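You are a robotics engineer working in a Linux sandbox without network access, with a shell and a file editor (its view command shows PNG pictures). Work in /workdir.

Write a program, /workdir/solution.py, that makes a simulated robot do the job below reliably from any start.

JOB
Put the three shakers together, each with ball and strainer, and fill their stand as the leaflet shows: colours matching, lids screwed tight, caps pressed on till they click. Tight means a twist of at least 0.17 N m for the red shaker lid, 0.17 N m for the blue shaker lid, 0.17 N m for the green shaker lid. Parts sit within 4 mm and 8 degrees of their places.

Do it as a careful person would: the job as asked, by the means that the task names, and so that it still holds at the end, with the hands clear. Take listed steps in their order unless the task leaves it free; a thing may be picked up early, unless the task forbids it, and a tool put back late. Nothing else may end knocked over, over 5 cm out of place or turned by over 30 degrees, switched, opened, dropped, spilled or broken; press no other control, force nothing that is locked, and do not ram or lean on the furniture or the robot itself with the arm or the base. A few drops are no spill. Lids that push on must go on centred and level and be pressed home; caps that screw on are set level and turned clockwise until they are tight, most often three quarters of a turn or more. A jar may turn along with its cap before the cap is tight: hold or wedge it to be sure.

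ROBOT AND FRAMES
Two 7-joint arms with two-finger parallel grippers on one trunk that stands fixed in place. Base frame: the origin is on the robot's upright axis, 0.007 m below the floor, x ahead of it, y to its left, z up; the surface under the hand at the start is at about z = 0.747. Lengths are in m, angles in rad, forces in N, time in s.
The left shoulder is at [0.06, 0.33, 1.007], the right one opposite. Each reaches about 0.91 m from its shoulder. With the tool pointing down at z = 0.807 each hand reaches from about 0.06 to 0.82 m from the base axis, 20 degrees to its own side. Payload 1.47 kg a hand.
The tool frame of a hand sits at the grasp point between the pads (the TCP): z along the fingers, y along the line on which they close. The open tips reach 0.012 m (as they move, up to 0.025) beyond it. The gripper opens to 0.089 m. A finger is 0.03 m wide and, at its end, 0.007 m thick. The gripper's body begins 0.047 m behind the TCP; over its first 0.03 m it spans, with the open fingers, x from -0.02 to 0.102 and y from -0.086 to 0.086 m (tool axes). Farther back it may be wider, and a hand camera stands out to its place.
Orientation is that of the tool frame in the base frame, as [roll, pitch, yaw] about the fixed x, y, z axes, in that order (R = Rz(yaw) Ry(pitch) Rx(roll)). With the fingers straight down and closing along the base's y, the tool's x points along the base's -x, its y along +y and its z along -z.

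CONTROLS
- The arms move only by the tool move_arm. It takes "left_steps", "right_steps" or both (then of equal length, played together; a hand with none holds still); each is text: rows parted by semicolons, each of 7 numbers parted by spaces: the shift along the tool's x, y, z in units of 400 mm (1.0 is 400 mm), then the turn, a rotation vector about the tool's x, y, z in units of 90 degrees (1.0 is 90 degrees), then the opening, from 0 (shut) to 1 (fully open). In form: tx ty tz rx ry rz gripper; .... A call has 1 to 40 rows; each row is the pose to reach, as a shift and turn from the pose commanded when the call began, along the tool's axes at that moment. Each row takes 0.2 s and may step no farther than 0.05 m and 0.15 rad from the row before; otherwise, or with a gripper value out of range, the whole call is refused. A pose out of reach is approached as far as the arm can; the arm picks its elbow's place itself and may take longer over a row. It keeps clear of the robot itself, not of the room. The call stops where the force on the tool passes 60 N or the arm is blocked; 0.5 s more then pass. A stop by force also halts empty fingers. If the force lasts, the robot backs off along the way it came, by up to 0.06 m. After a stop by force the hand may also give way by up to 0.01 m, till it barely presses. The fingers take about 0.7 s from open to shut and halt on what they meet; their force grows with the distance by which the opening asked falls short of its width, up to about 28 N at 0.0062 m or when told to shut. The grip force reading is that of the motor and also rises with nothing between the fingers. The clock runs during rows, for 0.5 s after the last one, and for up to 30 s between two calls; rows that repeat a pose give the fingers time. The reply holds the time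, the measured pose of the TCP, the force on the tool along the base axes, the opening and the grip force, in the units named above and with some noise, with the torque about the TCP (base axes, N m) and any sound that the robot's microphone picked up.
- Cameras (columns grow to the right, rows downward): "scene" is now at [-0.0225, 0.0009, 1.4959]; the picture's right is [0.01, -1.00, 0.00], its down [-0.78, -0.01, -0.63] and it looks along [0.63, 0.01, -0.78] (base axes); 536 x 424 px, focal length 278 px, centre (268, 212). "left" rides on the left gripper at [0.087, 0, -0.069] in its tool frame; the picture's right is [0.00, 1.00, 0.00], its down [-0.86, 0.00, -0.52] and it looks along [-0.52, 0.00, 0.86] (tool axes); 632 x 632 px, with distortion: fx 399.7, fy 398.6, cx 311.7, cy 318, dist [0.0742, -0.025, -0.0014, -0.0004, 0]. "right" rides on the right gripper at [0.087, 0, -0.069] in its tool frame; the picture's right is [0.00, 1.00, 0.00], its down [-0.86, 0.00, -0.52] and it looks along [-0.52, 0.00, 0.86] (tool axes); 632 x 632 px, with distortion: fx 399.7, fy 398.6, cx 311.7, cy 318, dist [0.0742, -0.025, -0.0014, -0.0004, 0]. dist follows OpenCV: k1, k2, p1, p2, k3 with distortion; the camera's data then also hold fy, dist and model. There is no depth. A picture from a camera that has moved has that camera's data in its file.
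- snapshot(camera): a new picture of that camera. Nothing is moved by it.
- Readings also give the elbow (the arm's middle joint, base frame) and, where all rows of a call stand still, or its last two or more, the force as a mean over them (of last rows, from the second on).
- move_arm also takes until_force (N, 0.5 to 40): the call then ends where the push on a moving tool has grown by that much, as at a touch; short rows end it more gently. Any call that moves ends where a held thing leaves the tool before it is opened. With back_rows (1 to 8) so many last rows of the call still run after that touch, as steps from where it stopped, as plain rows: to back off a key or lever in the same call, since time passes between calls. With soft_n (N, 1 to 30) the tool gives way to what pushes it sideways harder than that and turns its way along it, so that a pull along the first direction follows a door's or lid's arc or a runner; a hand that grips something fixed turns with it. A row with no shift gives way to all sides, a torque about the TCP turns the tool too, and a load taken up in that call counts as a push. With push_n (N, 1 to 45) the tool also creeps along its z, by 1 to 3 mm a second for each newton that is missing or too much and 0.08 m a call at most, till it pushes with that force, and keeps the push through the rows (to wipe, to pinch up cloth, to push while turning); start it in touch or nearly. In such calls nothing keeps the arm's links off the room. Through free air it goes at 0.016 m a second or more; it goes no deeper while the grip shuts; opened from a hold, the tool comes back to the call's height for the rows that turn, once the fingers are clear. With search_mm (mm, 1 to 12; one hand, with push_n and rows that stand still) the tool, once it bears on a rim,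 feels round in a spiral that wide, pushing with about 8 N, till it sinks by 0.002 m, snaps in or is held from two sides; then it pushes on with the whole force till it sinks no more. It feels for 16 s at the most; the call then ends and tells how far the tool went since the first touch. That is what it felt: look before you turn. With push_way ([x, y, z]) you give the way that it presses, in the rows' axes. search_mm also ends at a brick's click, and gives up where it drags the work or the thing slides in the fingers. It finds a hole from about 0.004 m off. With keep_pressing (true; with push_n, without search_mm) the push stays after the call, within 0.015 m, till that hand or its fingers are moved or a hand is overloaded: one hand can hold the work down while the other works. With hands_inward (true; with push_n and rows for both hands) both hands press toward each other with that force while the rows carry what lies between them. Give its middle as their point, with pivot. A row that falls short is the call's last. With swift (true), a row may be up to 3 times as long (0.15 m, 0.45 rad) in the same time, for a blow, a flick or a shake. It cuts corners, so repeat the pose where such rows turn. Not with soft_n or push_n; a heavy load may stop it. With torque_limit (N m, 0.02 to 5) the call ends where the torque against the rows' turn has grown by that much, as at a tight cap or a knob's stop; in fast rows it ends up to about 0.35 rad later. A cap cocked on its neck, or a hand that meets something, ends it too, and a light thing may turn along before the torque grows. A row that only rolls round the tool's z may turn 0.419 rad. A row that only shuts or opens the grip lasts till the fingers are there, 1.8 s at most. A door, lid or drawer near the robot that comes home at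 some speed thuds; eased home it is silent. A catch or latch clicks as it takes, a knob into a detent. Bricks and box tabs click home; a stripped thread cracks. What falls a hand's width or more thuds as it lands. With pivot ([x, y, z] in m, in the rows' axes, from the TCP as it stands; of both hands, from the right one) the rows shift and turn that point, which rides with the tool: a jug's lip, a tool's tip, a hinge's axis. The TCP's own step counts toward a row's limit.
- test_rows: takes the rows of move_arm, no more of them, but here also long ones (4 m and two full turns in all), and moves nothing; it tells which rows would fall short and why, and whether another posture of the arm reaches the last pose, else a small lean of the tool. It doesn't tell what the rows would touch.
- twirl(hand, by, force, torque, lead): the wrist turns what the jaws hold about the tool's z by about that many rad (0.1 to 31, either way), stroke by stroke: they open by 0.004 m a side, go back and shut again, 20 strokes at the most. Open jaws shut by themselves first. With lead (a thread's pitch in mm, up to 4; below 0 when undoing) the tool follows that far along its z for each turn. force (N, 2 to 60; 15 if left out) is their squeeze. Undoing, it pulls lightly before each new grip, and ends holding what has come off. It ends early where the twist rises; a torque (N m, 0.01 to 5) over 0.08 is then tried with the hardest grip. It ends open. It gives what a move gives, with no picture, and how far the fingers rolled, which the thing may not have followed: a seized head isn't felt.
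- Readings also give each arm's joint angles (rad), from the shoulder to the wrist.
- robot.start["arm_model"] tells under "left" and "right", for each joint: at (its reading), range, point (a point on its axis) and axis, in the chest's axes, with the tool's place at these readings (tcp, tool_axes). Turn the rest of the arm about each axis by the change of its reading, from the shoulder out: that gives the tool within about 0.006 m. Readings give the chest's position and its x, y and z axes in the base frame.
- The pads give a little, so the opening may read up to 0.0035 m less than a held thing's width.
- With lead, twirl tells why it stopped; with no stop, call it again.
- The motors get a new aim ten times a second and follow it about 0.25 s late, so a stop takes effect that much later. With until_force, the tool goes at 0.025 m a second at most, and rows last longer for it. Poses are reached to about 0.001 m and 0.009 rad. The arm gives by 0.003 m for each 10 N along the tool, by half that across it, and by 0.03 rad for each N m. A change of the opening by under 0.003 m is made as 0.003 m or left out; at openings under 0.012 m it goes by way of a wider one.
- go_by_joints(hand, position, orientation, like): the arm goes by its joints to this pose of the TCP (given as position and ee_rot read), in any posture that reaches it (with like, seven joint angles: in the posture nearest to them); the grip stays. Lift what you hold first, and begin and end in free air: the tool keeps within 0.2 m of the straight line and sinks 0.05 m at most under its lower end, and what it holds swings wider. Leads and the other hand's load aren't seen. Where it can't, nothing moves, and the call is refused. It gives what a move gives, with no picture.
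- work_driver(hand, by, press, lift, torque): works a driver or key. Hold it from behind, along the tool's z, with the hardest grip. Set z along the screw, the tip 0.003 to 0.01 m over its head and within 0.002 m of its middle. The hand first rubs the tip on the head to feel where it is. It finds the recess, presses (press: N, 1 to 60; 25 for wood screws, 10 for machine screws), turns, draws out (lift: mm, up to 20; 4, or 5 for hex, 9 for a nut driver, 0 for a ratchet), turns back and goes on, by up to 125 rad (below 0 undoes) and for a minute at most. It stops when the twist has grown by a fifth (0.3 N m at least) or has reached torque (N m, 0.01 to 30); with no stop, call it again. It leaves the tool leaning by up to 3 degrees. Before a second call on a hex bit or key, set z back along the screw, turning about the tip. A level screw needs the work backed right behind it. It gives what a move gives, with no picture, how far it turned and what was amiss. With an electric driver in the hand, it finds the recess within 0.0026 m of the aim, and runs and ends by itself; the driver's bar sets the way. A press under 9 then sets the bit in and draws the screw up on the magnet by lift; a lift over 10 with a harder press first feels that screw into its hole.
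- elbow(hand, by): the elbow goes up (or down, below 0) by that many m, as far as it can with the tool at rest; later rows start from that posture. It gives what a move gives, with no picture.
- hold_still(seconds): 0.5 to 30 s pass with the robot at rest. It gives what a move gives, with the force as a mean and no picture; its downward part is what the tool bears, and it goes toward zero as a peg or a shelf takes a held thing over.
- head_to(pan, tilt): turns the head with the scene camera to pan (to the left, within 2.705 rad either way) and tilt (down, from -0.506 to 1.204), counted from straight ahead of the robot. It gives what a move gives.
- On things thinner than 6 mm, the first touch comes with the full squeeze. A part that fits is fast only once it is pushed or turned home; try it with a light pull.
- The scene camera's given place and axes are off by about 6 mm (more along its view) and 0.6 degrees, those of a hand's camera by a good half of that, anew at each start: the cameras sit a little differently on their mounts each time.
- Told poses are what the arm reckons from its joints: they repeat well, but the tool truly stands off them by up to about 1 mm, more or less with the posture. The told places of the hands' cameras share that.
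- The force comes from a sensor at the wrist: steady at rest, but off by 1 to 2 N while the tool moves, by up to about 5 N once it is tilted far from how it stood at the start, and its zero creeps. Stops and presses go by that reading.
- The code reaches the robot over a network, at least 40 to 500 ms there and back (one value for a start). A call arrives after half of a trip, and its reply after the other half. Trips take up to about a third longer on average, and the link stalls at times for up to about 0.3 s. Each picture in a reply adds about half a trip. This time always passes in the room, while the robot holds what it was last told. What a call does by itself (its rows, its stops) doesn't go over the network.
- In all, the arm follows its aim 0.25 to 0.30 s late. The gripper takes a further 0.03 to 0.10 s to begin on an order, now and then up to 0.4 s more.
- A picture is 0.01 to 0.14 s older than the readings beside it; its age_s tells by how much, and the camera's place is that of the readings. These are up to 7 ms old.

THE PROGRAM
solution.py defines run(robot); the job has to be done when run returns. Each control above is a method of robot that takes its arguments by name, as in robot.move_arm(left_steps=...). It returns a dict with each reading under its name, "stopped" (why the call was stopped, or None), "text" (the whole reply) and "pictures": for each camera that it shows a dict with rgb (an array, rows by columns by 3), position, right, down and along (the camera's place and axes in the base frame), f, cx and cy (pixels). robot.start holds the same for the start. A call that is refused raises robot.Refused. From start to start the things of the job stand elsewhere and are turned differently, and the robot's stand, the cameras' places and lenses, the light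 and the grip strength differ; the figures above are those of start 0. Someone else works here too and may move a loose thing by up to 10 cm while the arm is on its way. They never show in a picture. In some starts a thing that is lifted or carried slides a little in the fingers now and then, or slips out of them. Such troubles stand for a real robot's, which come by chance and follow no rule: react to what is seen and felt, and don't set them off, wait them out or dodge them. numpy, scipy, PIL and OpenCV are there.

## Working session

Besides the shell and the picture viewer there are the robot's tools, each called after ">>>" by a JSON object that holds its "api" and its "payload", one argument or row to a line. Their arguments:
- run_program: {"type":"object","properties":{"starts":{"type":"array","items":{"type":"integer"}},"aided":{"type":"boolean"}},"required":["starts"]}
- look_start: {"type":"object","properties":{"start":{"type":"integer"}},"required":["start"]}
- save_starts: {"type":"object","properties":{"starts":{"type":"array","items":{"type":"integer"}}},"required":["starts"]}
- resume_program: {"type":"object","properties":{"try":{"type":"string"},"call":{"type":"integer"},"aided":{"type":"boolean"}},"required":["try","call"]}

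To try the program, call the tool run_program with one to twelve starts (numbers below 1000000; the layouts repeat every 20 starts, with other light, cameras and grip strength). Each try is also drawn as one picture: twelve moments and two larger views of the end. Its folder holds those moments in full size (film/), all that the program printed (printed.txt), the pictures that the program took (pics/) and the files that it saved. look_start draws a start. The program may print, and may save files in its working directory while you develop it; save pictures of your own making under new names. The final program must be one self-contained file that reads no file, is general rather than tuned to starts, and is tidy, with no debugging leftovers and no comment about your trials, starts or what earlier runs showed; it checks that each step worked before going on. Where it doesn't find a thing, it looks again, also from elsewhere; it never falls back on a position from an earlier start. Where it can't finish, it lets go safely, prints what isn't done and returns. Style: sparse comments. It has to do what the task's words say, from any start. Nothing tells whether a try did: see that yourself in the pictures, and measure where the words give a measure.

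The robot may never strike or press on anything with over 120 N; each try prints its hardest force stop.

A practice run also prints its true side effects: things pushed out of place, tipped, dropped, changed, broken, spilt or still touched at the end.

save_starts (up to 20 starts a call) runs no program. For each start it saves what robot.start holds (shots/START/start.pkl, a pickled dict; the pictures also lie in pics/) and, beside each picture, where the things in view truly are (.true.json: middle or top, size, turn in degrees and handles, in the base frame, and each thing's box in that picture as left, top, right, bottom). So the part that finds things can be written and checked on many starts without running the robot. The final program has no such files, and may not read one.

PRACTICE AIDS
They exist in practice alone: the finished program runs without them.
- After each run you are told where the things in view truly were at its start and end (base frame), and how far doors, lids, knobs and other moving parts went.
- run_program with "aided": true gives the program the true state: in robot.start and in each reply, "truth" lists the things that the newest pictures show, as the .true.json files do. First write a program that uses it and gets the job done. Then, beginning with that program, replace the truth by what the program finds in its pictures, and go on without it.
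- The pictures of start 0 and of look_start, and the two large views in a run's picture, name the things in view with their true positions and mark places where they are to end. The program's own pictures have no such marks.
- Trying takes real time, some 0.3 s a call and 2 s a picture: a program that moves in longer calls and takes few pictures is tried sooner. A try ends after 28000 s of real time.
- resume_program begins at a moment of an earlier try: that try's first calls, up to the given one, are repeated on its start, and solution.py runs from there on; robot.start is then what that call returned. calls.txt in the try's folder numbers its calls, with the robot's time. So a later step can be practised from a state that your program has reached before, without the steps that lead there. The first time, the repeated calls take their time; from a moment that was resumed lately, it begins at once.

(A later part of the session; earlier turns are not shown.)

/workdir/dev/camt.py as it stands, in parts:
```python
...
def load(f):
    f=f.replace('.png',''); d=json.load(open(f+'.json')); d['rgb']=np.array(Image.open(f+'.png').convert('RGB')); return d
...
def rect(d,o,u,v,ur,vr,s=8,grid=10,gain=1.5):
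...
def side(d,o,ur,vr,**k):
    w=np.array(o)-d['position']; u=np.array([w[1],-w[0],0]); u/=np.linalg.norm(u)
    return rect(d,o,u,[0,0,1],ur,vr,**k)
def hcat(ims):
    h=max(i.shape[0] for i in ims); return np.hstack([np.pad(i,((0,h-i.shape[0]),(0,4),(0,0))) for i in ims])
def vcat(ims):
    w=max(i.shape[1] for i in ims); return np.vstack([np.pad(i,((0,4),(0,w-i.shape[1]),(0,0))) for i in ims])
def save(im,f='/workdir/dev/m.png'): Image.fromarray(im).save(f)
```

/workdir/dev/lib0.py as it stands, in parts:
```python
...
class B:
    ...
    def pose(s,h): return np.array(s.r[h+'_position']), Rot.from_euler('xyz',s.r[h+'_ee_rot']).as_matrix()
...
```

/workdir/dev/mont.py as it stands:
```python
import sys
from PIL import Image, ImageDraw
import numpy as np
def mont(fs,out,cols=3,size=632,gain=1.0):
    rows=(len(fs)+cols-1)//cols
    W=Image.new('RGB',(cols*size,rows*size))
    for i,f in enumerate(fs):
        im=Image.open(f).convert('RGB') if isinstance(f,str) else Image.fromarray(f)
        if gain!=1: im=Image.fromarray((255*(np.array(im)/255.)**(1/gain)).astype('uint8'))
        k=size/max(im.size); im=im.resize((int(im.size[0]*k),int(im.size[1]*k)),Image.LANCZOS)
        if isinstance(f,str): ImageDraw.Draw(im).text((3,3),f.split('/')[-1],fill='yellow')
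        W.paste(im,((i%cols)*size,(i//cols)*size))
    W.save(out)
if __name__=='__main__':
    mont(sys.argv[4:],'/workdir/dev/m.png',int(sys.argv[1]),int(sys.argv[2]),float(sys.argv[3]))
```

>>> {"api": "run_program", "payload": {
  "starts": [0,21,22,23,24,25,26,27,28,29],
  "aided": true
}}

```text
start 0: the program ran to its end; ended at 78 s after 43 calls; force stops 0; side effects: none; picture: runs/012_start0/film.png
truly, at the start (base frame, m): shaker stand middle [0.689, 0.073, 0.763], turned -86.0 degrees; red shaker cup middle [0.552, 0.211, 0.825], turned -177.0 degrees; whisk ball middle [0.418, 0.064, 0.764], turned -177.0 degrees; strainer middle [0.722, 0.318, 0.758], turned -22.0 degrees; blue shaker cup middle [0.818, 0.325, 0.825], turned -105.0 degrees; whisk ball middle [0.575, 0.378, 0.764], turned -67.0 degrees; strainer middle [0.532, 0.041, 0.758], turned 55.0 degrees; green shaker cup middle [0.473, 0.303, 0.825], turned 118.0 degrees; whisk ball middle [0.582, 0.312, 0.764], turned -44.0 degrees; strainer middle [0.435, -0.085, 0.758], turned 115.0 degrees; whey tub middle [0.444, -0.249, 0.789], turned 81.0 degrees; red shaker lid middle [0.713, -0.326, 0.768], turned -92.0 degrees; red spout cap middle [0.614, -0.29, 0.756], turned 102.0 degrees; blue shaker lid middle [0.618, -0.374, 0.768], turned -117.0 degrees; blue spout cap middle [0.593, -0.075, 0.756], turned 61.0 degrees; green shaker lid middle [0.686, -0.223, 0.768], turned -121.0 degrees
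truly, at the end (base frame, m): shaker stand middle [0.689, 0.073, 0.763], turned -86.0 degrees; red shaker cup middle [0.552, 0.211, 0.825], turned -177.0 degrees; whisk ball middle [0.418, 0.064, 0.764], turned -177.0 degrees; strainer middle [0.722, 0.318, 0.758], turned -22.0 degrees; blue shaker cup middle [0.818, 0.325, 0.825], turned -105.0 degrees; whisk ball middle [0.575, 0.378, 0.764], turned -67.0 degrees; strainer middle [0.532, 0.041, 0.758], turned 55.0 degrees; green shaker cup middle [0.473, 0.303, 0.825], turned 118.0 degrees; whisk ball middle [0.582, 0.312, 0.764], turned -44.0 degrees; strainer middle [0.435, -0.085, 0.758], turned 115.0 degrees; whey tub middle [0.444, -0.249, 0.789], turned 81.0 degrees; red shaker lid middle [0.713, -0.326, 0.768], turned -92.0 degrees; red spout cap middle [0.614, -0.29, 0.756], turned 102.0 degrees; blue shaker lid middle [0.618, -0.374, 0.768], turned -117.0 degrees; blue spout cap middle [0.593, -0.075, 0.756], turned 61.0 degrees; green shaker lid middle [0.686, -0.223, 0.768], turned -121.0 degrees

start 21: the program ran to its end; ended at 77 s after 43 calls; force stops 0; side effects: none; picture: runs/012_start21/film.png
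truly, at the start (base frame, m): shaker stand middle [0.68, 0.202, 0.763], turned -85.0 degrees; red shaker cup middle [0.838, 0.462, 0.825], turned -74.0 degrees; whisk ball middle [0.405, 0.518, 0.764], turned 106.0 degrees; strainer middle [0.531, 0.358, 0.758], turned -170.0 degrees; blue shaker cup middle [0.67, 0.507, 0.825], turned -139.0 degrees; whisk ball middle [0.546, 0.555, 0.764], turned 178.0 degrees; strainer middle [0.495, 0.15, 0.758], turned -171.0 degrees; green shaker cup middle [0.48, 0.501, 0.825], turned -80.0 degrees; whisk ball middle [0.451, 0.207, 0.764], turned -77.0 degrees; strainer middle [0.826, 0.287, 0.758], turned 30.0 degrees; whey tub middle [0.446, 0.296, 0.789], turned -158.0 degrees; red shaker lid middle [0.59, -0.159, 0.768], turned 178.0 degrees; red spout cap middle [0.486, -0.216, 0.756], turned -134.0 degrees; blue shaker lid middle [0.491, -0.082, 0.768], turned 165.0 degrees; blue spout cap middle [0.534, 0.007, 0.756], turned -23.0 degrees; green shaker lid middle [0.633, -0.068, 0.768], turned 9.0 degrees
truly, at the end (base frame, m): shaker stand middle [0.68, 0.202, 0.763], turned -85.0 degrees; red shaker cup middle [0.838, 0.462, 0.825], turned -74.0 degrees; whisk ball middle [0.405, 0.518, 0.764], turned 106.0 degrees; strainer middle [0.531, 0.358, 0.758], turned -170.0 degrees; blue shaker cup middle [0.67, 0.507, 0.825], turned -139.0 degrees; strainer middle [0.495, 0.15, 0.758], turned -171.0 degrees; green shaker cup middle [0.48, 0.501, 0.825], turned -80.0 degrees; whisk ball middle [0.451, 0.207, 0.764], turned -77.0 degrees; strainer middle [0.826, 0.287, 0.758], turned 30.0 degrees; whey tub middle [0.446, 0.296, 0.789], turned -158.0 degrees; red shaker lid middle [0.59, -0.159, 0.768], turned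 178.0 degrees; red spout cap middle [0.486, -0.216, 0.756], turned -134.0 degrees; blue shaker lid middle [0.491, -0.082, 0.768], turned 165.0 degrees; blue spout cap middle [0.534, 0.007, 0.756], turned -23.0 degrees; green shaker lid middle [0.633, -0.068, 0.768], turned 9.0 degrees; green spout cap middle [0.599, 0.066, 0.756], turned -21.0 degrees

start 22: the program ran to its end; ended at 81 s after 43 calls; force stops 0; side effects: none; picture: runs/012_start22/film.png
truly, at the start (base frame, m): shaker stand middle [0.703, 0.083, 0.764], turned -90.0 degrees; red shaker cup middle [0.522, 0.328, 0.826], turned -76.0 degrees; whisk ball middle [0.561, 0.257, 0.765], turned 176.0 degrees; blue shaker cup middle [0.851, 0.171, 0.826], turned -158.0 degrees; whisk ball middle [0.509, 0.406, 0.765], turned 119.0 degrees; strainer middle [0.577, 0.008, 0.759], turned -115.0 degrees; green shaker cup middle [0.615, 0.331, 0.826], turned 16.0 degrees; whisk ball middle [0.829, 0.302, 0.765], turned 18.0 degrees; strainer middle [0.469, -0.048, 0.759], turned -99.0 degrees; whey tub middle [0.516, -0.28, 0.79], turned -105.0 degrees; red shaker lid middle [0.707, -0.282, 0.769], turned 35.0 degrees; red spout cap middle [0.437, -0.218, 0.757], turned -110.0 degrees; blue shaker lid middle [0.568, 0.119, 0.769], turned -10.0 degrees; blue spout cap middle [0.581, -0.156, 0.757], turned 36.0 degrees; green shaker lid middle [0.704, -0.171, 0.769], turned -153.0 degrees; green spout cap middle [0.522, -0.209, 0.757], turned 135.0 degrees
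truly, at the end (base frame, m): shaker stand middle [0.703, 0.083, 0.764], turned -90.0 degrees; red shaker cup middle [0.522, 0.328, 0.826], turned -76.0 degrees; whisk ball middle [0.561, 0.257, 0.765], turned 176.0 degrees; blue shaker cup middle [0.851, 0.171, 0.826], turned -158.0 degrees; whisk ball middle [0.509, 0.406, 0.765], turned 119.0 degrees; strainer middle [0.577, 0.008, 0.759], turned -115.0 degrees; green shaker cup middle [0.615, 0.331, 0.826], turned 16.0 degrees; whisk ball middle [0.829, 0.302, 0.765], turned 18.0 degrees; strainer middle [0.469, -0.048, 0.759], turned -99.0 degrees; whey tub middle [0.516, -0.28, 0.79], turned -105.0 degrees; red shaker lid middle [0.707, -0.282, 0.769], turned 35.0 degrees; red spout cap middle [0.437, -0.218, 0.757], turned -110.0 degrees; blue shaker lid middle [0.568, 0.119, 0.769], turned -10.0 degrees; blue spout cap middle [0.581, -0.156, 0.757], turned 36.0 degrees; green shaker lid middle [0.704, -0.171, 0.769], turned -153.0 degrees; green spout cap middle [0.522, -0.209, 0.757], turned 135.0 degrees

start 23: the program ran to its end; ended at 77 s after 43 calls; force stops 0; side effects: none; picture: runs/012_start23/film.png
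truly, at the start (base frame, m): shaker stand middle [0.686, -0.045, 0.75], turned -87.0 degrees; red shaker cup middle [0.84, 0.342, 0.812], turned -95.0 degrees; whisk ball middle [0.522, 0.288, 0.751], turned 88.0 degrees; strainer middle [0.585, -0.078, 0.745], turned -53.0 degrees; blue shaker cup middle [0.663, 0.353, 0.812], turned 108.0 degrees; whisk ball middle [0.461, 0.099, 0.751], turned 93.0 degrees; strainer middle [0.553, 0.221, 0.745], turned -178.0 degrees; green shaker cup middle [0.641, 0.226, 0.812], turned -70.0 degrees; whisk ball middle [0.404, 0.157, 0.751], turned 144.0 degrees; strainer middle [0.565, 0.133, 0.745], turned 158.0 degrees; whey tub middle [0.555, 0.041, 0.776], turned -130.0 degrees; red shaker lid middle [0.692, -0.409, 0.755], turned 31.0 degrees; red spout cap middle [0.523, -0.113, 0.743], turned 29.0 degrees; blue shaker lid middle [0.583, -0.326, 0.755], turned 36.0 degrees; blue spout cap middle [0.524, -0.402, 0.743], turned 1.0 degrees; green shaker lid middle [0.571, -0.227, 0.755], turned 177.0 degrees
truly, at the end (base frame, m): shaker stand middle [0.686, -0.045, 0.75], turned -87.0 degrees; red shaker cup middle [0.84, 0.342, 0.812], turned -95.0 degrees; whisk ball middle [0.522, 0.288, 0.751], turned 88.0 degrees; strainer middle [0.585, -0.078, 0.745], turned -53.0 degrees; blue shaker cup middle [0.663, 0.353, 0.812], turned 108.0 degrees; whisk ball middle [0.461, 0.099, 0.751], turned 93.0 degrees; strainer middle [0.553, 0.221, 0.745], turned -178.0 degrees; green shaker cup middle [0.641, 0.226, 0.812], turned -70.0 degrees; whisk ball middle [0.404, 0.157, 0.751], turned 144.0 degrees; strainer middle [0.565, 0.133, 0.745], turned 158.0 degrees; whey tub middle [0.555, 0.041, 0.776], turned -130.0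 degrees; red shaker lid middle [0.692, -0.409, 0.755], turned 31.0 degrees; red spout cap middle [0.523, -0.113, 0.743], turned 29.0 degrees; blue shaker lid middle [0.583, -0.326, 0.755], turned 36.0 degrees; blue spout cap middle [0.524, -0.402, 0.743], turned 1.0 degrees; green shaker lid middle [0.571, -0.227, 0.755], turned 177.0 degrees

start 24: the program ran to its end; ended at 75 s after 43 calls; force stops 0; side effects: none; picture: runs/012_start24/film.png
truly, at the start (base frame, m): shaker stand middle [0.743, 0.136, 0.762], turned -96.0 degrees; red shaker cup middle [0.542, 0.298, 0.824], turned -86.0 degrees; whisk ball middle [0.772, 0.46, 0.764], turned -122.0 degrees; strainer middle [0.623, 0.43, 0.757], turned 43.0 degrees; blue shaker cup middle [0.619, 0.106, 0.824], turned 95.0 degrees; whisk ball middle [0.639, 0.351, 0.764], turned -168.0 degrees; strainer middle [0.493, 0.002, 0.757], turned -34.0 degrees; green shaker cup middle [0.685, 0.522, 0.824], turned -101.0 degrees; whisk ball middle [0.805, 0.376, 0.764], turned 64.0 degrees; strainer middle [0.58, 0.188, 0.757], turned 57.0 degrees; whey tub middle [0.497, -0.249, 0.788], turned 145.0 degrees; red shaker lid middle [0.711, -0.126, 0.767], turned 74.0 degrees; red spout cap middle [0.547, 0.113, 0.756], turned 36.0 degrees; blue shaker lid middle [0.495, -0.1, 0.767], turned -51.0 degrees; blue spout cap middle [0.633, -0.273, 0.756], turned 115.0 degrees; green shaker lid middle [0.605, -0.119, 0.767], turned 142.0 degrees
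truly, at the end (base frame, m): shaker stand middle [0.743, 0.136, 0.762], turned -96.0 degrees; red shaker cup middle [0.542, 0.298, 0.824], turned -86.0 degrees; whisk ball middle [0.772, 0.46, 0.764], turned -122.0 degrees; strainer middle [0.623, 0.43, 0.757], turned 43.0 degrees; blue shaker cup middle [0.619, 0.106, 0.824], turned 95.0 degrees; whisk ball middle [0.639, 0.351, 0.764], turned -168.0 degrees; strainer middle [0.493, 0.002, 0.757], turned -34.0 degrees; green shaker cup middle [0.685, 0.522, 0.824], turned -101.0 degrees; whisk ball middle [0.805, 0.376, 0.764], turned 64.0 degrees; strainer middle [0.58, 0.188, 0.757], turned 57.0 degrees; whey tub middle [0.497, -0.249, 0.788], turned 145.0 degrees; red shaker lid middle [0.711, -0.126, 0.767], turned 74.0 degrees; red spout cap middle [0.547, 0.113, 0.756], turned 36.0 degrees; blue shaker lid middle [0.495, -0.1, 0.767], turned -51.0 degrees; blue spout cap middle [0.633, -0.273, 0.756], turned 115.0 degrees; green shaker lid middle [0.605, -0.119, 0.767], turned 142.0 degrees

start 25: the program ran to its end; ended at 77 s after 43 calls; force stops 0; side effects: none; picture: runs/012_start25/film.png
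truly, at the start (base frame, m): shaker stand middle [0.695, -0.055, 0.76], turned -91.0 degrees; red shaker cup middle [0.84, 0.035, 0.821], turned -50.0 degrees; whisk ball middle [0.446, 0.091, 0.761], turned 89.0 degrees; strainer middle [0.57, -0.139, 0.754], turned 35.0 degrees; blue shaker cup middle [0.541, 0.11, 0.821], turned -40.0 degrees; whisk ball middle [0.659, 0.25, 0.761], turned -135.0 degrees; strainer middle [0.575, 0.25, 0.754], turned 74.0 degrees; green shaker cup middle [0.647, 0.335, 0.821], turned -6.0 degrees; whisk ball middle [0.452, 0.294, 0.761], turned 79.0 degrees; strainer middle [0.491, -0.219, 0.754], turned -173.0 degrees; whey tub middle [0.529, -0.043, 0.786], turned 118.0 degrees; red shaker lid middle [0.66, -0.427, 0.765], turned -35.0 degrees; red spout cap middle [0.471, -0.149, 0.753], turned 12.0 degrees; blue shaker lid middle [0.544, -0.311, 0.765], turned -35.0 degrees; blue spout cap middle [0.482, -0.439, 0.753], turned -157.0 degrees; green shaker lid middle [0.66, -0.305, 0.765], turned 152.0 degrees
truly, at the end (base frame, m): shaker stand middle [0.695, -0.055, 0.76], turned -91.0 degrees; red shaker cup middle [0.84, 0.035, 0.821], turned -50.0 degrees; whisk ball middle [0.446, 0.091, 0.761], turned 89.0 degrees; strainer middle [0.57, -0.139, 0.754], turned 35.0 degrees; blue shaker cup middle [0.541, 0.11, 0.821], turned -40.0 degrees; whisk ball middle [0.659, 0.25, 0.761], turned -135.0 degrees; strainer middle [0.575, 0.25, 0.754], turned 74.0 degrees; green shaker cup middle [0.647, 0.335, 0.821], turned -6.0 degrees; whisk ball middle [0.452, 0.294, 0.761], turned 79.0 degrees; strainer middle [0.491, -0.219, 0.754], turned -173.0 degrees; whey tub middle [0.529, -0.043, 0.786], turned 118.0 degrees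; red shaker lid middle [0.66, -0.427, 0.765], turned -35.0 degrees; red spout cap middle [0.471, -0.149, 0.753], turned 12.0 degrees; blue shaker lid middle [0.544, -0.311, 0.765], turned -35.0 degrees; blue spout cap middle [0.482, -0.439, 0.753], turned -157.0 degrees; green shaker lid middle [0.66, -0.305, 0.765], turned 152.0 degrees

start 26: the program ran to its end; ended at 77 s after 43 calls; force stops 0; side effects: none; picture: runs/012_start26/film.png
truly, at the start (base frame, m): shaker stand middle [0.708, 0.04, 0.747], turned -88.0 degrees; red shaker cup middle [0.554, 0.255, 0.808], turned 16.0 degrees; whisk ball middle [0.618, 0.437, 0.748], turned -3.0 degrees; strainer middle [0.39, 0.286, 0.741], turned 55.0 degrees; blue shaker cup middle [0.551, 0.176, 0.808], turned -86.0 degrees; whisk ball middle [0.517, 0.371, 0.748], turned -106.0 degrees; strainer middle [0.777, 0.266, 0.741], turned 91.0 degrees; green shaker cup middle [0.646, 0.345, 0.808], turned 78.0 degrees; whisk ball middle [0.856, 0.204, 0.748], turned -70.0 degrees; strainer middle [0.527, 0.062, 0.741], turned -13.0 degrees; whey tub middle [0.562, -0.141, 0.773], turned 90.0 degrees; red shaker lid middle [0.684, -0.372, 0.752], turned -174.0 degrees; red spout cap middle [0.598, 0.041, 0.74], turned 71.0 degrees; blue shaker lid middle [0.479, -0.104, 0.752], turned -178.0 degrees; blue spout cap middle [0.593, -0.318, 0.74], turned -33.0 degrees; green shaker lid middle [0.505, -0.318, 0.752], turned 59.0 degrees
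truly, at the end (base frame, m): shaker stand middle [0.708, 0.04, 0.747], turned -88.0 degrees; red shaker cup middle [0.554, 0.255, 0.808], turned 16.0 degrees; whisk ball middle [0.618, 0.437, 0.748], turned -3.0 degrees; strainer middle [0.39, 0.286, 0.741], turned 55.0 degrees; blue shaker cup middle [0.551, 0.176, 0.808], turned -86.0 degrees; whisk ball middle [0.517, 0.371, 0.748], turned -106.0 degrees; strainer middle [0.777, 0.266, 0.741], turned 91.0 degrees; green shaker cup middle [0.646, 0.345, 0.808], turned 78.0 degrees; whisk ball middle [0.856, 0.204, 0.748], turned -70.0 degrees; strainer middle [0.527, 0.062, 0.741], turned -13.0 degrees; whey tub middle [0.562, -0.141, 0.773], turned 90.0 degrees; red shaker lid middle [0.684, -0.372, 0.752], turned -174.0 degrees; red spout cap middle [0.598, 0.041, 0.74], turned 71.0 degrees; blue shaker lid middle [0.479, -0.104, 0.752], turned -178.0 degrees; blue spout cap middle [0.593, -0.318, 0.74], turned -33.0 degrees; green shaker lid middle [0.505, -0.318, 0.752], turned 59.0 degrees

start 27: the program ran to its end; ended at 96 s after 43 calls; force stops 0; side effects: none; picture: runs/012_start27/film.png
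truly, at the start (base frame, m): shaker stand middle [0.734, 0.118, 0.758], turned -87.0 degrees; red shaker cup middle [0.637, 0.041, 0.82], turned -172.0 degrees; whisk ball middle [0.571, 0.362, 0.759], turned 85.0 degrees; strainer middle [0.628, 0.149, 0.753], turned 110.0 degrees; blue shaker cup middle [0.655, 0.349, 0.82], turned -176.0 degrees; whisk ball middle [0.5, 0.242, 0.759], turned 100.0 degrees; strainer middle [0.529, 0.108, 0.753], turned -7.0 degrees; green shaker cup middle [0.647, 0.46, 0.82], turned 152.0 degrees; whisk ball middle [0.495, 0.346, 0.759], turned 90.0 degrees; strainer middle [0.484, -0.026, 0.753], turned -73.0 degrees; whey tub middle [0.616, -0.038, 0.784], turned 15.0 degrees; red shaker lid middle [0.645, -0.252, 0.763], turned -153.0 degrees; red spout cap middle [0.477, 0.043, 0.751], turned -80.0 degrees; blue shaker lid middle [0.588, -0.131, 0.763], turned 15.0 degrees; blue spout cap middle [0.444, -0.208, 0.751], turned 94.0 degrees; green shaker lid middle [0.73, -0.138, 0.763], turned -109.0 degrees
truly, at the end (base frame, m): shaker stand middle [0.734, 0.118, 0.758], turned -87.0 degrees; red shaker cup middle [0.637, 0.041, 0.82], turned -172.0 degrees; whisk ball middle [0.571, 0.362, 0.759], turned 85.0 degrees; strainer middle [0.628, 0.149, 0.753], turned 110.0 degrees; blue shaker cup middle [0.655, 0.349, 0.82], turned -176.0 degrees; whisk ball middle [0.5, 0.242, 0.759], turned 100.0 degrees; strainer middle [0.529, 0.108, 0.753], turned -7.0 degrees; green shaker cup middle [0.647, 0.46, 0.82], turned 152.0 degrees; whisk ball middle [0.495, 0.346, 0.759], turned 90.0 degrees; strainer middle [0.484, -0.026, 0.753], turned -73.0 degrees; whey tub middle [0.616, -0.038, 0.784], turned 15.0 degrees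; red shaker lid middle [0.645, -0.252, 0.763], turned -153.0 degrees; red spout cap middle [0.477, 0.043, 0.751], turned -80.0 degrees; blue shaker lid middle [0.588, -0.131, 0.763], turned 15.0 degrees; blue spout cap middle [0.444, -0.208, 0.751], turned 94.0 degrees; green shaker lid middle [0.73, -0.138, 0.763], turned -109.0 degrees

start 28: the program ran to its end; ended at 63 s after 43 calls; force stops 0; side effects: none; picture: runs/012_start28/film.png
truly, at the start (base frame, m): shaker stand middle [0.627, -0.135, 0.766], turned -96.0 degrees; red shaker cup middle [0.512, -0.022, 0.827], turned 96.0 degrees; whisk ball middle [0.818, 0.129, 0.767], turned -167.0 degrees; strainer middle [0.516, 0.073, 0.76], turned -83.0 degrees; blue shaker cup middle [0.512, 0.163, 0.827], turned -148.0 degrees; whisk ball middle [0.426, 0.074, 0.767], turned 25.0 degrees; strainer middle [0.385, -0.129, 0.76], turned -50.0 degrees; green shaker cup middle [0.59, 0.246, 0.827], turned -176.0 degrees; whisk ball middle [0.763, 0.052, 0.767], turned -62.0 degrees; strainer middle [0.406, -0.232, 0.76], turned 63.0 degrees; whey tub middle [0.505, -0.102, 0.792], turned 78.0 degrees; red shaker lid middle [0.456, -0.537, 0.771], turned 4.0 degrees; red spout cap middle [0.568, -0.478, 0.759], turned 39.0 degrees; blue shaker lid middle [0.495, -0.362, 0.771], turned -24.0 degrees; blue spout cap middle [0.32, -0.345, 0.759], turned 156.0 degrees; green shaker lid middle [0.602, -0.395, 0.771], turned 96.0 degrees
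truly, at the end (base frame, m): shaker stand middle [0.627, -0.135, 0.766], turned -96.0 degrees; red shaker cup middle [0.512, -0.022, 0.827], turned 96.0 degrees; whisk ball middle [0.818, 0.129, 0.767], turned -167.0 degrees; strainer middle [0.516, 0.073, 0.76], turned -83.0 degrees; blue shaker cup middle [0.512, 0.163, 0.827], turned -148.0 degrees; whisk ball middle [0.426, 0.074, 0.767], turned 25.0 degrees; strainer middle [0.385, -0.129, 0.76], turned -50.0 degrees; green shaker cup middle [0.59, 0.246, 0.827], turned -176.0 degrees; whisk ball middle [0.763, 0.052, 0.767], turned -62.0 degrees; strainer middle [0.406, -0.232, 0.76], turned 63.0 degrees; whey tub middle [0.505, -0.102, 0.792], turned 78.0 degrees; red shaker lid middle [0.456, -0.537, 0.771], turned 4.0 degrees; blue shaker lid middle [0.495, -0.362, 0.771], turned -24.0 degrees; blue spout cap middle [0.32, -0.345, 0.759], turned 156.0 degrees; green spout cap middle [0.511, -0.25, 0.759], turned -150.0 degrees; address label middle [0.524, 0.525, 0.825], turned -95.0 degrees
'right hand out of reach, approached as far as the arm can: row 1 (row 1: joint 1, 7 at its end (1 is at the shoulder); short by 0.017 m and 0.122 rad)']
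 51.8 r [0.3003, -0.4998, 1.0993] F [0.3, -0.1, -0.3] T [0.01, 0.04, 0.0] w 0.0888 0.0 ['right hand out of reach, approached as far as the arm can: row 1 (row 1: joint 1, 7 at its end (1 is at the shoulder); short by 0.04 m and 0.105 rad)']
 53.0 r [0.3003, -0.4998, 1.0993] F [0.3, -0.1, -0.3] T [0.0, 0.05, 0.0] w 0.0888 0.1 ["right hand out of reach, approached as far as the arm can: row 1 (row 1: the arm would meet the robot's body; short by 0.038 m and 0.052 rad)"]
 54.3 r [0.301, -0.4988, 1.0995] F [-0.2, 0.0, 0.0] T [0.0, -0.03, 0.0] w 0.0888 0.0 ["right hand out of reach, approached as far as the arm can: row 1 (row 1: the arm would meet the robot's body; short by 0.038 m and 0.087 rad)"]
 55.5 r [0.301, -0.4988, 1.0995] F [-0.1, -0.1, 0.0] T [0.01, -0.02, 0.0] w 0.0888 0.1 ["right hand out of reach, approached as far as the arm can: row 1 (row 1: the arm would meet the robot's body; short by 0.04 m and 0.07 rad)"]
 56.8 r [0.301, -0.4988, 1.0995] F [-0.2, -0.1, -0.1] T [0.0, -0.03, 0.0] w 0.0888 0.0 ['right hand out of reach, approached as far as the arm can: row 1 (row 1: joint 1, 7 at its end (1 is at the shoulder); short by 0.022 m and 0.122 rad)']
 58.1 r [0.3009, -0.4988, 1.0995] F [-0.1, 0.0, -0.1] T [0.0, -0.02, 0.0] w 0.0888 0.0 ["right hand out of reach, approached as far as the arm can: row 1 (row 1: the arm would meet the robot's body; short by 0.031 m and 0.122 rad)"]
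 59.4 r [0.301, -0.4988, 1.0995] F [-0.1, -0.1, 0.0] T [0.01, -0.02, 0.0] w 0.0888 0.0 ["right hand out of reach, approached as far as the arm can: row 1 (row 1: the arm would meet the robot's body; short by 0.031 m and 0.122 rad)"]
 60.4 r [0.3009, -0.4988, 1.0995] F [-0.1, -0.1, 0.0] T [0.01, -0.02, 0.0] w 0.0888 0.1 ["right hand out of reach, approached as far as the arm can: row 1 (row 1: the arm would meet the robot's body; short by 0.031 m and 0.122 rad)"]
 61.3 r [0.301, -0.4988, 1.0995] F [-0.1, 0.0, -0.1] T [0.0, -0.01, -0.01] w 0.0888 0.0 ["right hand out of reach, approached as far as the arm can: row 1 (row 1: the arm would meet the robot's body; short by 0.031 m and 0.122 rad)"]
 62.3 r [0.301, -0.4988, 1.0995] F [-0.2, -0.1, 0.0] T [0.01, -0.03, -0.01] w 0.0888 0.1 ["right hand out of reach, approached as far as the arm can: row 1 (row 1: the arm would meet the robot's body; short by 0.031 m and 0.122 rad)"]

start 29: the program ran to its end; ended at 78 s after 43 calls; force stops 0; side effects: none; picture: runs/012_start29/film.png
truly, at the start (base frame, m): shaker stand middle [0.673, -0.048, 0.761], turned -74.0 degrees; red shaker cup middle [0.622, 0.34, 0.822], turned -148.0 degrees; whisk ball middle [0.702, 0.358, 0.762], turned 170.0 degrees; strainer middle [0.476, 0.153, 0.755], turned 27.0 degrees; blue shaker cup middle [0.642, 0.213, 0.822], turned 170.0 degrees; whisk ball middle [0.469, 0.317, 0.762], turned 132.0 degrees; strainer middle [0.824, 0.105, 0.755], turned -97.0 degrees; green shaker cup middle [0.803, 0.198, 0.822], turned -37.0 degrees; whisk ball middle [0.828, 0.315, 0.762], turned 168.0 degrees; strainer middle [0.48, -0.112, 0.755], turned -143.0 degrees; whey tub middle [0.529, 0.057, 0.787], turned -16.0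 degrees; red shaker lid middle [0.683, -0.289, 0.766], turned 31.0 degrees; red spout cap middle [0.545, -0.265, 0.754], turned -5.0 degrees; blue shaker lid middle [0.536, -0.339, 0.766], turned 17.0 degrees; blue spout cap middle [0.66, -0.366, 0.754], turned -6.0 degrees; green shaker lid middle [0.468, -0.209, 0.766], turned -41.0 degrees
truly, at the end (base frame, m): shaker stand middle [0.673, -0.048, 0.761], turned -74.0 degrees; red shaker cup middle [0.622, 0.34, 0.822], turned -148.0 degrees; whisk ball middle [0.702, 0.358, 0.762], turned 170.0 degrees; strainer middle [0.476, 0.153, 0.755], turned 27.0 degrees; blue shaker cup middle [0.642, 0.213, 0.822], turned 170.0 degrees; whisk ball middle [0.469, 0.317, 0.762], turned 132.0 degrees; strainer middle [0.824, 0.105, 0.755], turned -97.0 degrees; green shaker cup middle [0.803, 0.198, 0.822], turned -37.0 degrees; whisk ball middle [0.828, 0.315, 0.762], turned 168.0 degrees; strainer middle [0.48, -0.112, 0.755], turned -143.0 degrees; whey tub middle [0.529, 0.057, 0.787], turned -16.0 degrees; red shaker lid middle [0.683, -0.289, 0.766], turned 31.0 degrees; red spout cap middle [0.545, -0.265, 0.754], turned -5.0 degrees; blue shaker lid middle [0.536, -0.339, 0.766], turned 17.0 degrees; blue spout cap middle [0.66, -0.366, 0.754], turned -6.0 degrees; green shaker lid middle [0.468, -0.209, 0.766], turned -41.0 degrees
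```

```bash
cd /workdir; ls runs/012_start21; for s in 0 21 22 23 24 25 26 27 28 29; do mkdir -p data/sv$s; cp runs/012_start$s/pics/* data/sv$s/; cp $(find runs/012_start$s -name log.json) data/sv$s/; done; python3 - <<'E'
import json,pickle
for s in (0,21,22): 
    l=json.load(open(f'data/sv{s}/log.json')); print(l['err'])
print([(pickle.load(open(f'shots/{s}/start.pkl','rb'))['left_joint angles'][6],pickle.load(open(f'shots/{s}/start.pkl','rb'))['right_joint angles'][6]) for s in range(20)])
for i in range(7): print(l[f'left{i}']['r']['left_joint angles'],l[f'left{i}']['r']['left_elbow'])
E
python3 dev/mont.py 5 360 1.0 $(ls data/sv28/*.png | sed -n '4,8p') $(ls data/sv21/*.png | sed -n '4,8p;12,16p')
```

```text
calls.txt
film
film.png
log.json
pics
printed.txt
solution.py
[[-0.4, -0.1, 0.7], [-0.3, 0.2, -0.3], [0.7, -0.1, 0.5], [-0.2, -0.2, 0.6]]
[[-0.3, 0.7, 0.1], [-0.0, -0.3, 0.2], [0.2, -0.2, -0.3], [-0.1, 0.5, 0.3]]
[[-0.5, 0.2, -0.1], [0.5, 0.2, 0.3], [-0.7, 0.1, 0.1], [0.6, -0.6, -0.3]]
[(-2.63, -2.423), (-2.691, -2.585), (-2.491, -2.553), (-2.616, -2.555), (-2.662, -2.608), (-2.649, -2.632), (-2.887, -2.569), (-2.506, -2.573), (-2.48, 2.768), (-2.627, -2.538), (-2.494, -2.564), (-2.684, -2.595), (-2.449, -2.435), (2.704, -2.555), (-2.599, -2.41), (-2.501, -2.438), (-2.627, -2.555), (-2.449, -2.316), (-2.651, -2.539), (-2.431, -2.468)]
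[0.068, -0.522, -0.269, 2.403, -0.183, 0.85, 0.101] [-0.0409, 0.351, 1.2859]
[0.194, 0.253, -0.19, 1.822, 0.086, 0.37, -0.038] [0.183, 0.3161, 1.2779]
[0.429, 0.106, -0.003, 1.909, -0.031, 0.574, 0.051] [0.136, 0.2951, 1.293]
[0.311, -0.075, -0.072, 1.936, 0.3, 1.325, -1.744] [0.09, 0.324, 1.3031]
[0.276, -0.031, 0.08, 1.981, 0.01, 1.189, 0.054] [0.0998, 0.3139, 1.3021]
[0.319, 0.141, 0.093, 1.756, -0.278, 1.271, 1.698] [0.1471, 0.2961, 1.2899]
[0.347, -0.675, -0.361, 2.948, -0.911, 0.075, 0.651] [-0.0701, 0.3971, 1.266]
```

View /workdir/dev/m.png

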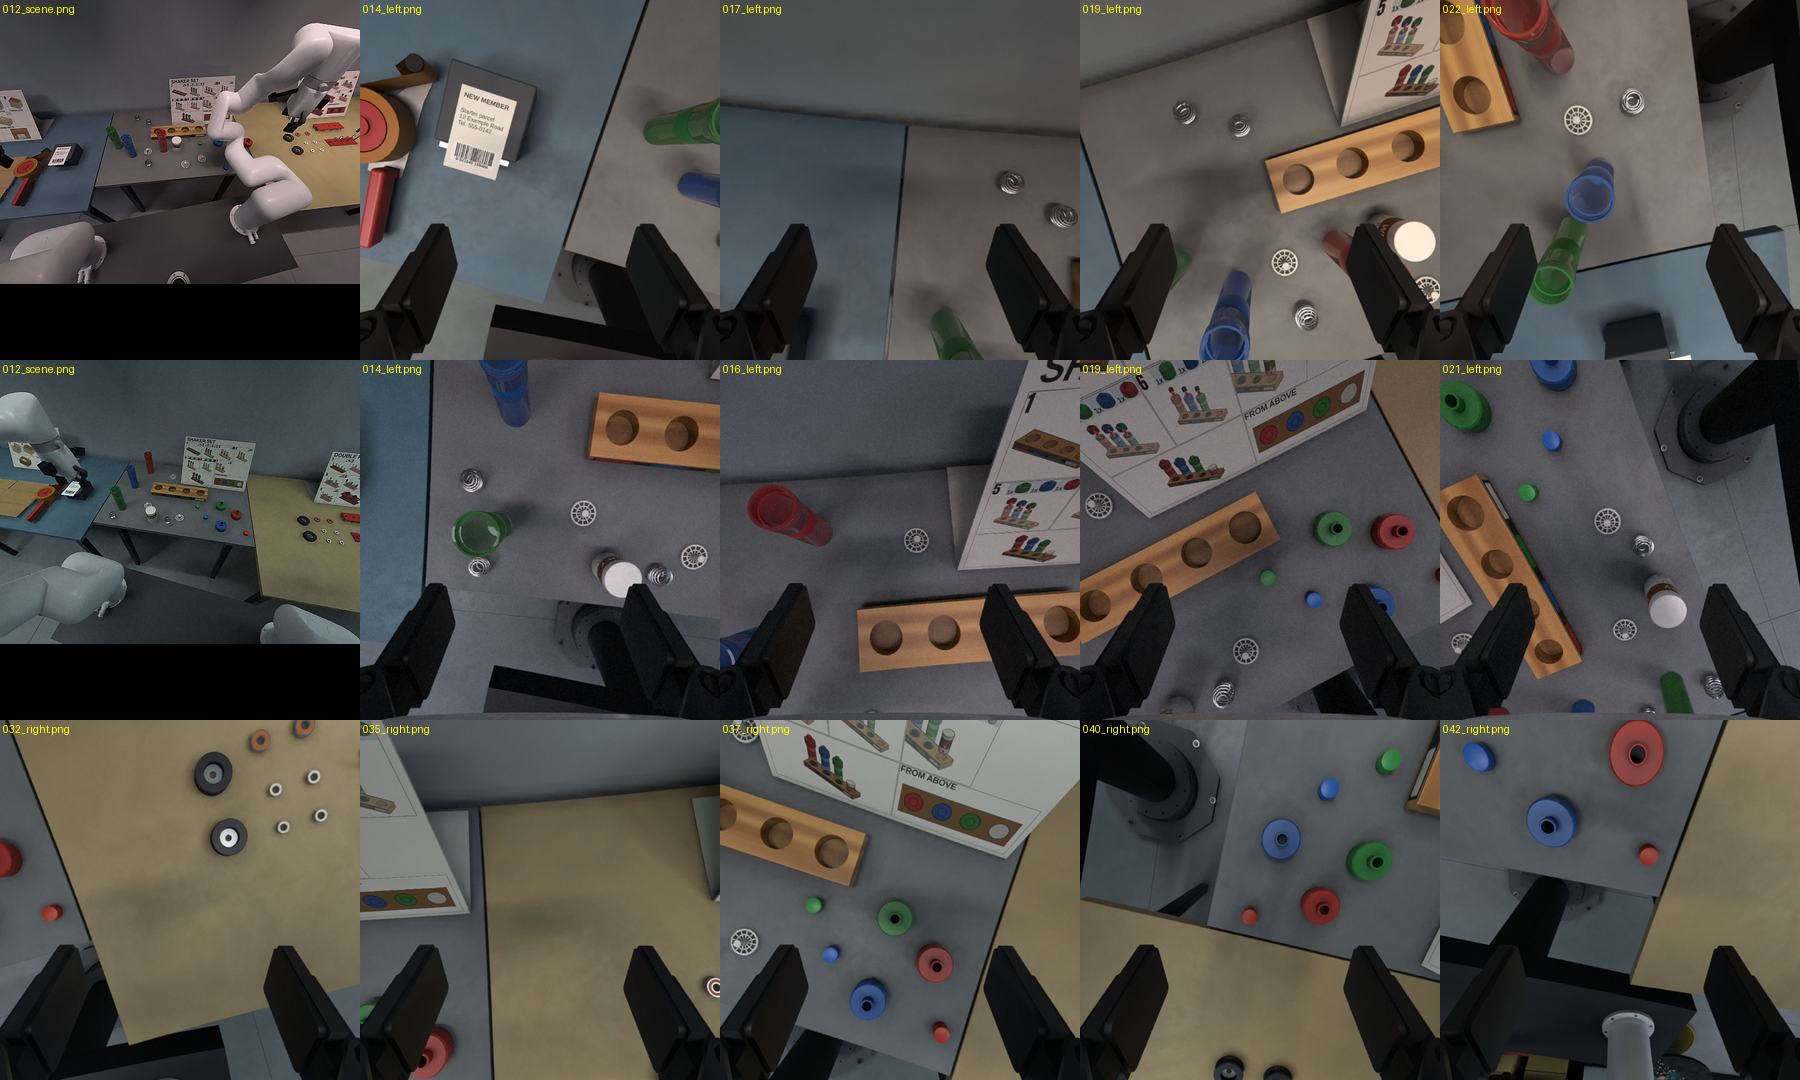

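```bash
cd /workdir
cd dev; ls ../data/geo4 ../data/geo3 ../data/sv0 | grep png | tr '\n' ' '; python3 - <<'E'
from camt import *
import glob,json
T=.747
f4=sorted(glob.glob('../data/geo4/*left.png')); sv=sorted(glob.glob('../data/sv0/*right.png'))
ims=[side(load('../data/geo/041_left'),[0.818,0.325,T],(-35,35),(-25,180),s=4),
 side(load('../data/geo/046_left'),[0.444,-0.249,T],(-35,35),(-25,120),s=4),
 side(load('../data/geo/046_left'),[0.686,-0.223,T],(-40,40),(-35,70),s=4),
 vcat([rect(load('../data/geo/037_left'),[0.552,0.211,T+.155],[0,-1,0],[1,0,0],(-32,32),(-32,32),s=6,grid=5),
 rect(load('../data/geo/012_right'),[0.435,-0.085,T+.003],[0,-1,0],[1,0,0],(-32,32),(-32,32),s=6,grid=5)]),
 vcat([rect(load('../data/geo/020_right'),[0.618,-0.374,T+.042],[0,-1,0],[1,0,0],(-32,32),(-32,32),s=6,grid=5),
 cv2.resize(load(f4[0])['rgb'],(384,384))])]
save(hcat(ims))
for s in (0,21,22,23,24,25,26,27,28,29):
    l=json.load(open(f'../data/sv{s}/log.json'))
    print(s,[ (t['centre'],t['size'],t['yaw']) for k,v in l.items() if isinstance(v,dict) for t in v['things'] if t['name']=='leaflet'][:1])
E
```

```text
207_left.png 212_left.png 215_left.png 217_left.png 221_left.png 224_left.png 226_left.png 228_left.png 230_left.png 232_left.png 234_left.png 236_left.png 238_left.png 243_left.png 248_right.png 250_right.png 252_right.png 255_right.png 147_left.png 178_left.png 180_left.png 185_right.png 188_scene.png 190_left.png 192_left.png 194_left.png 196_left.png 199_left.png 201_left.png 203_left.png 205_left.png 000_left.png 000_right.png 000_scene.png 012_scene.png 014_left.png 016_left.png 019_left.png 021_left.png 024_left.png 026_left.png 029_left.png 032_right.png 035_right.png 037_right.png 040_right.png 042_right.png 045_right.png 047_right.png 0 []
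21 []
22 []
23 []
24 []
25 []
26 []
27 []
28 []
29 []
```

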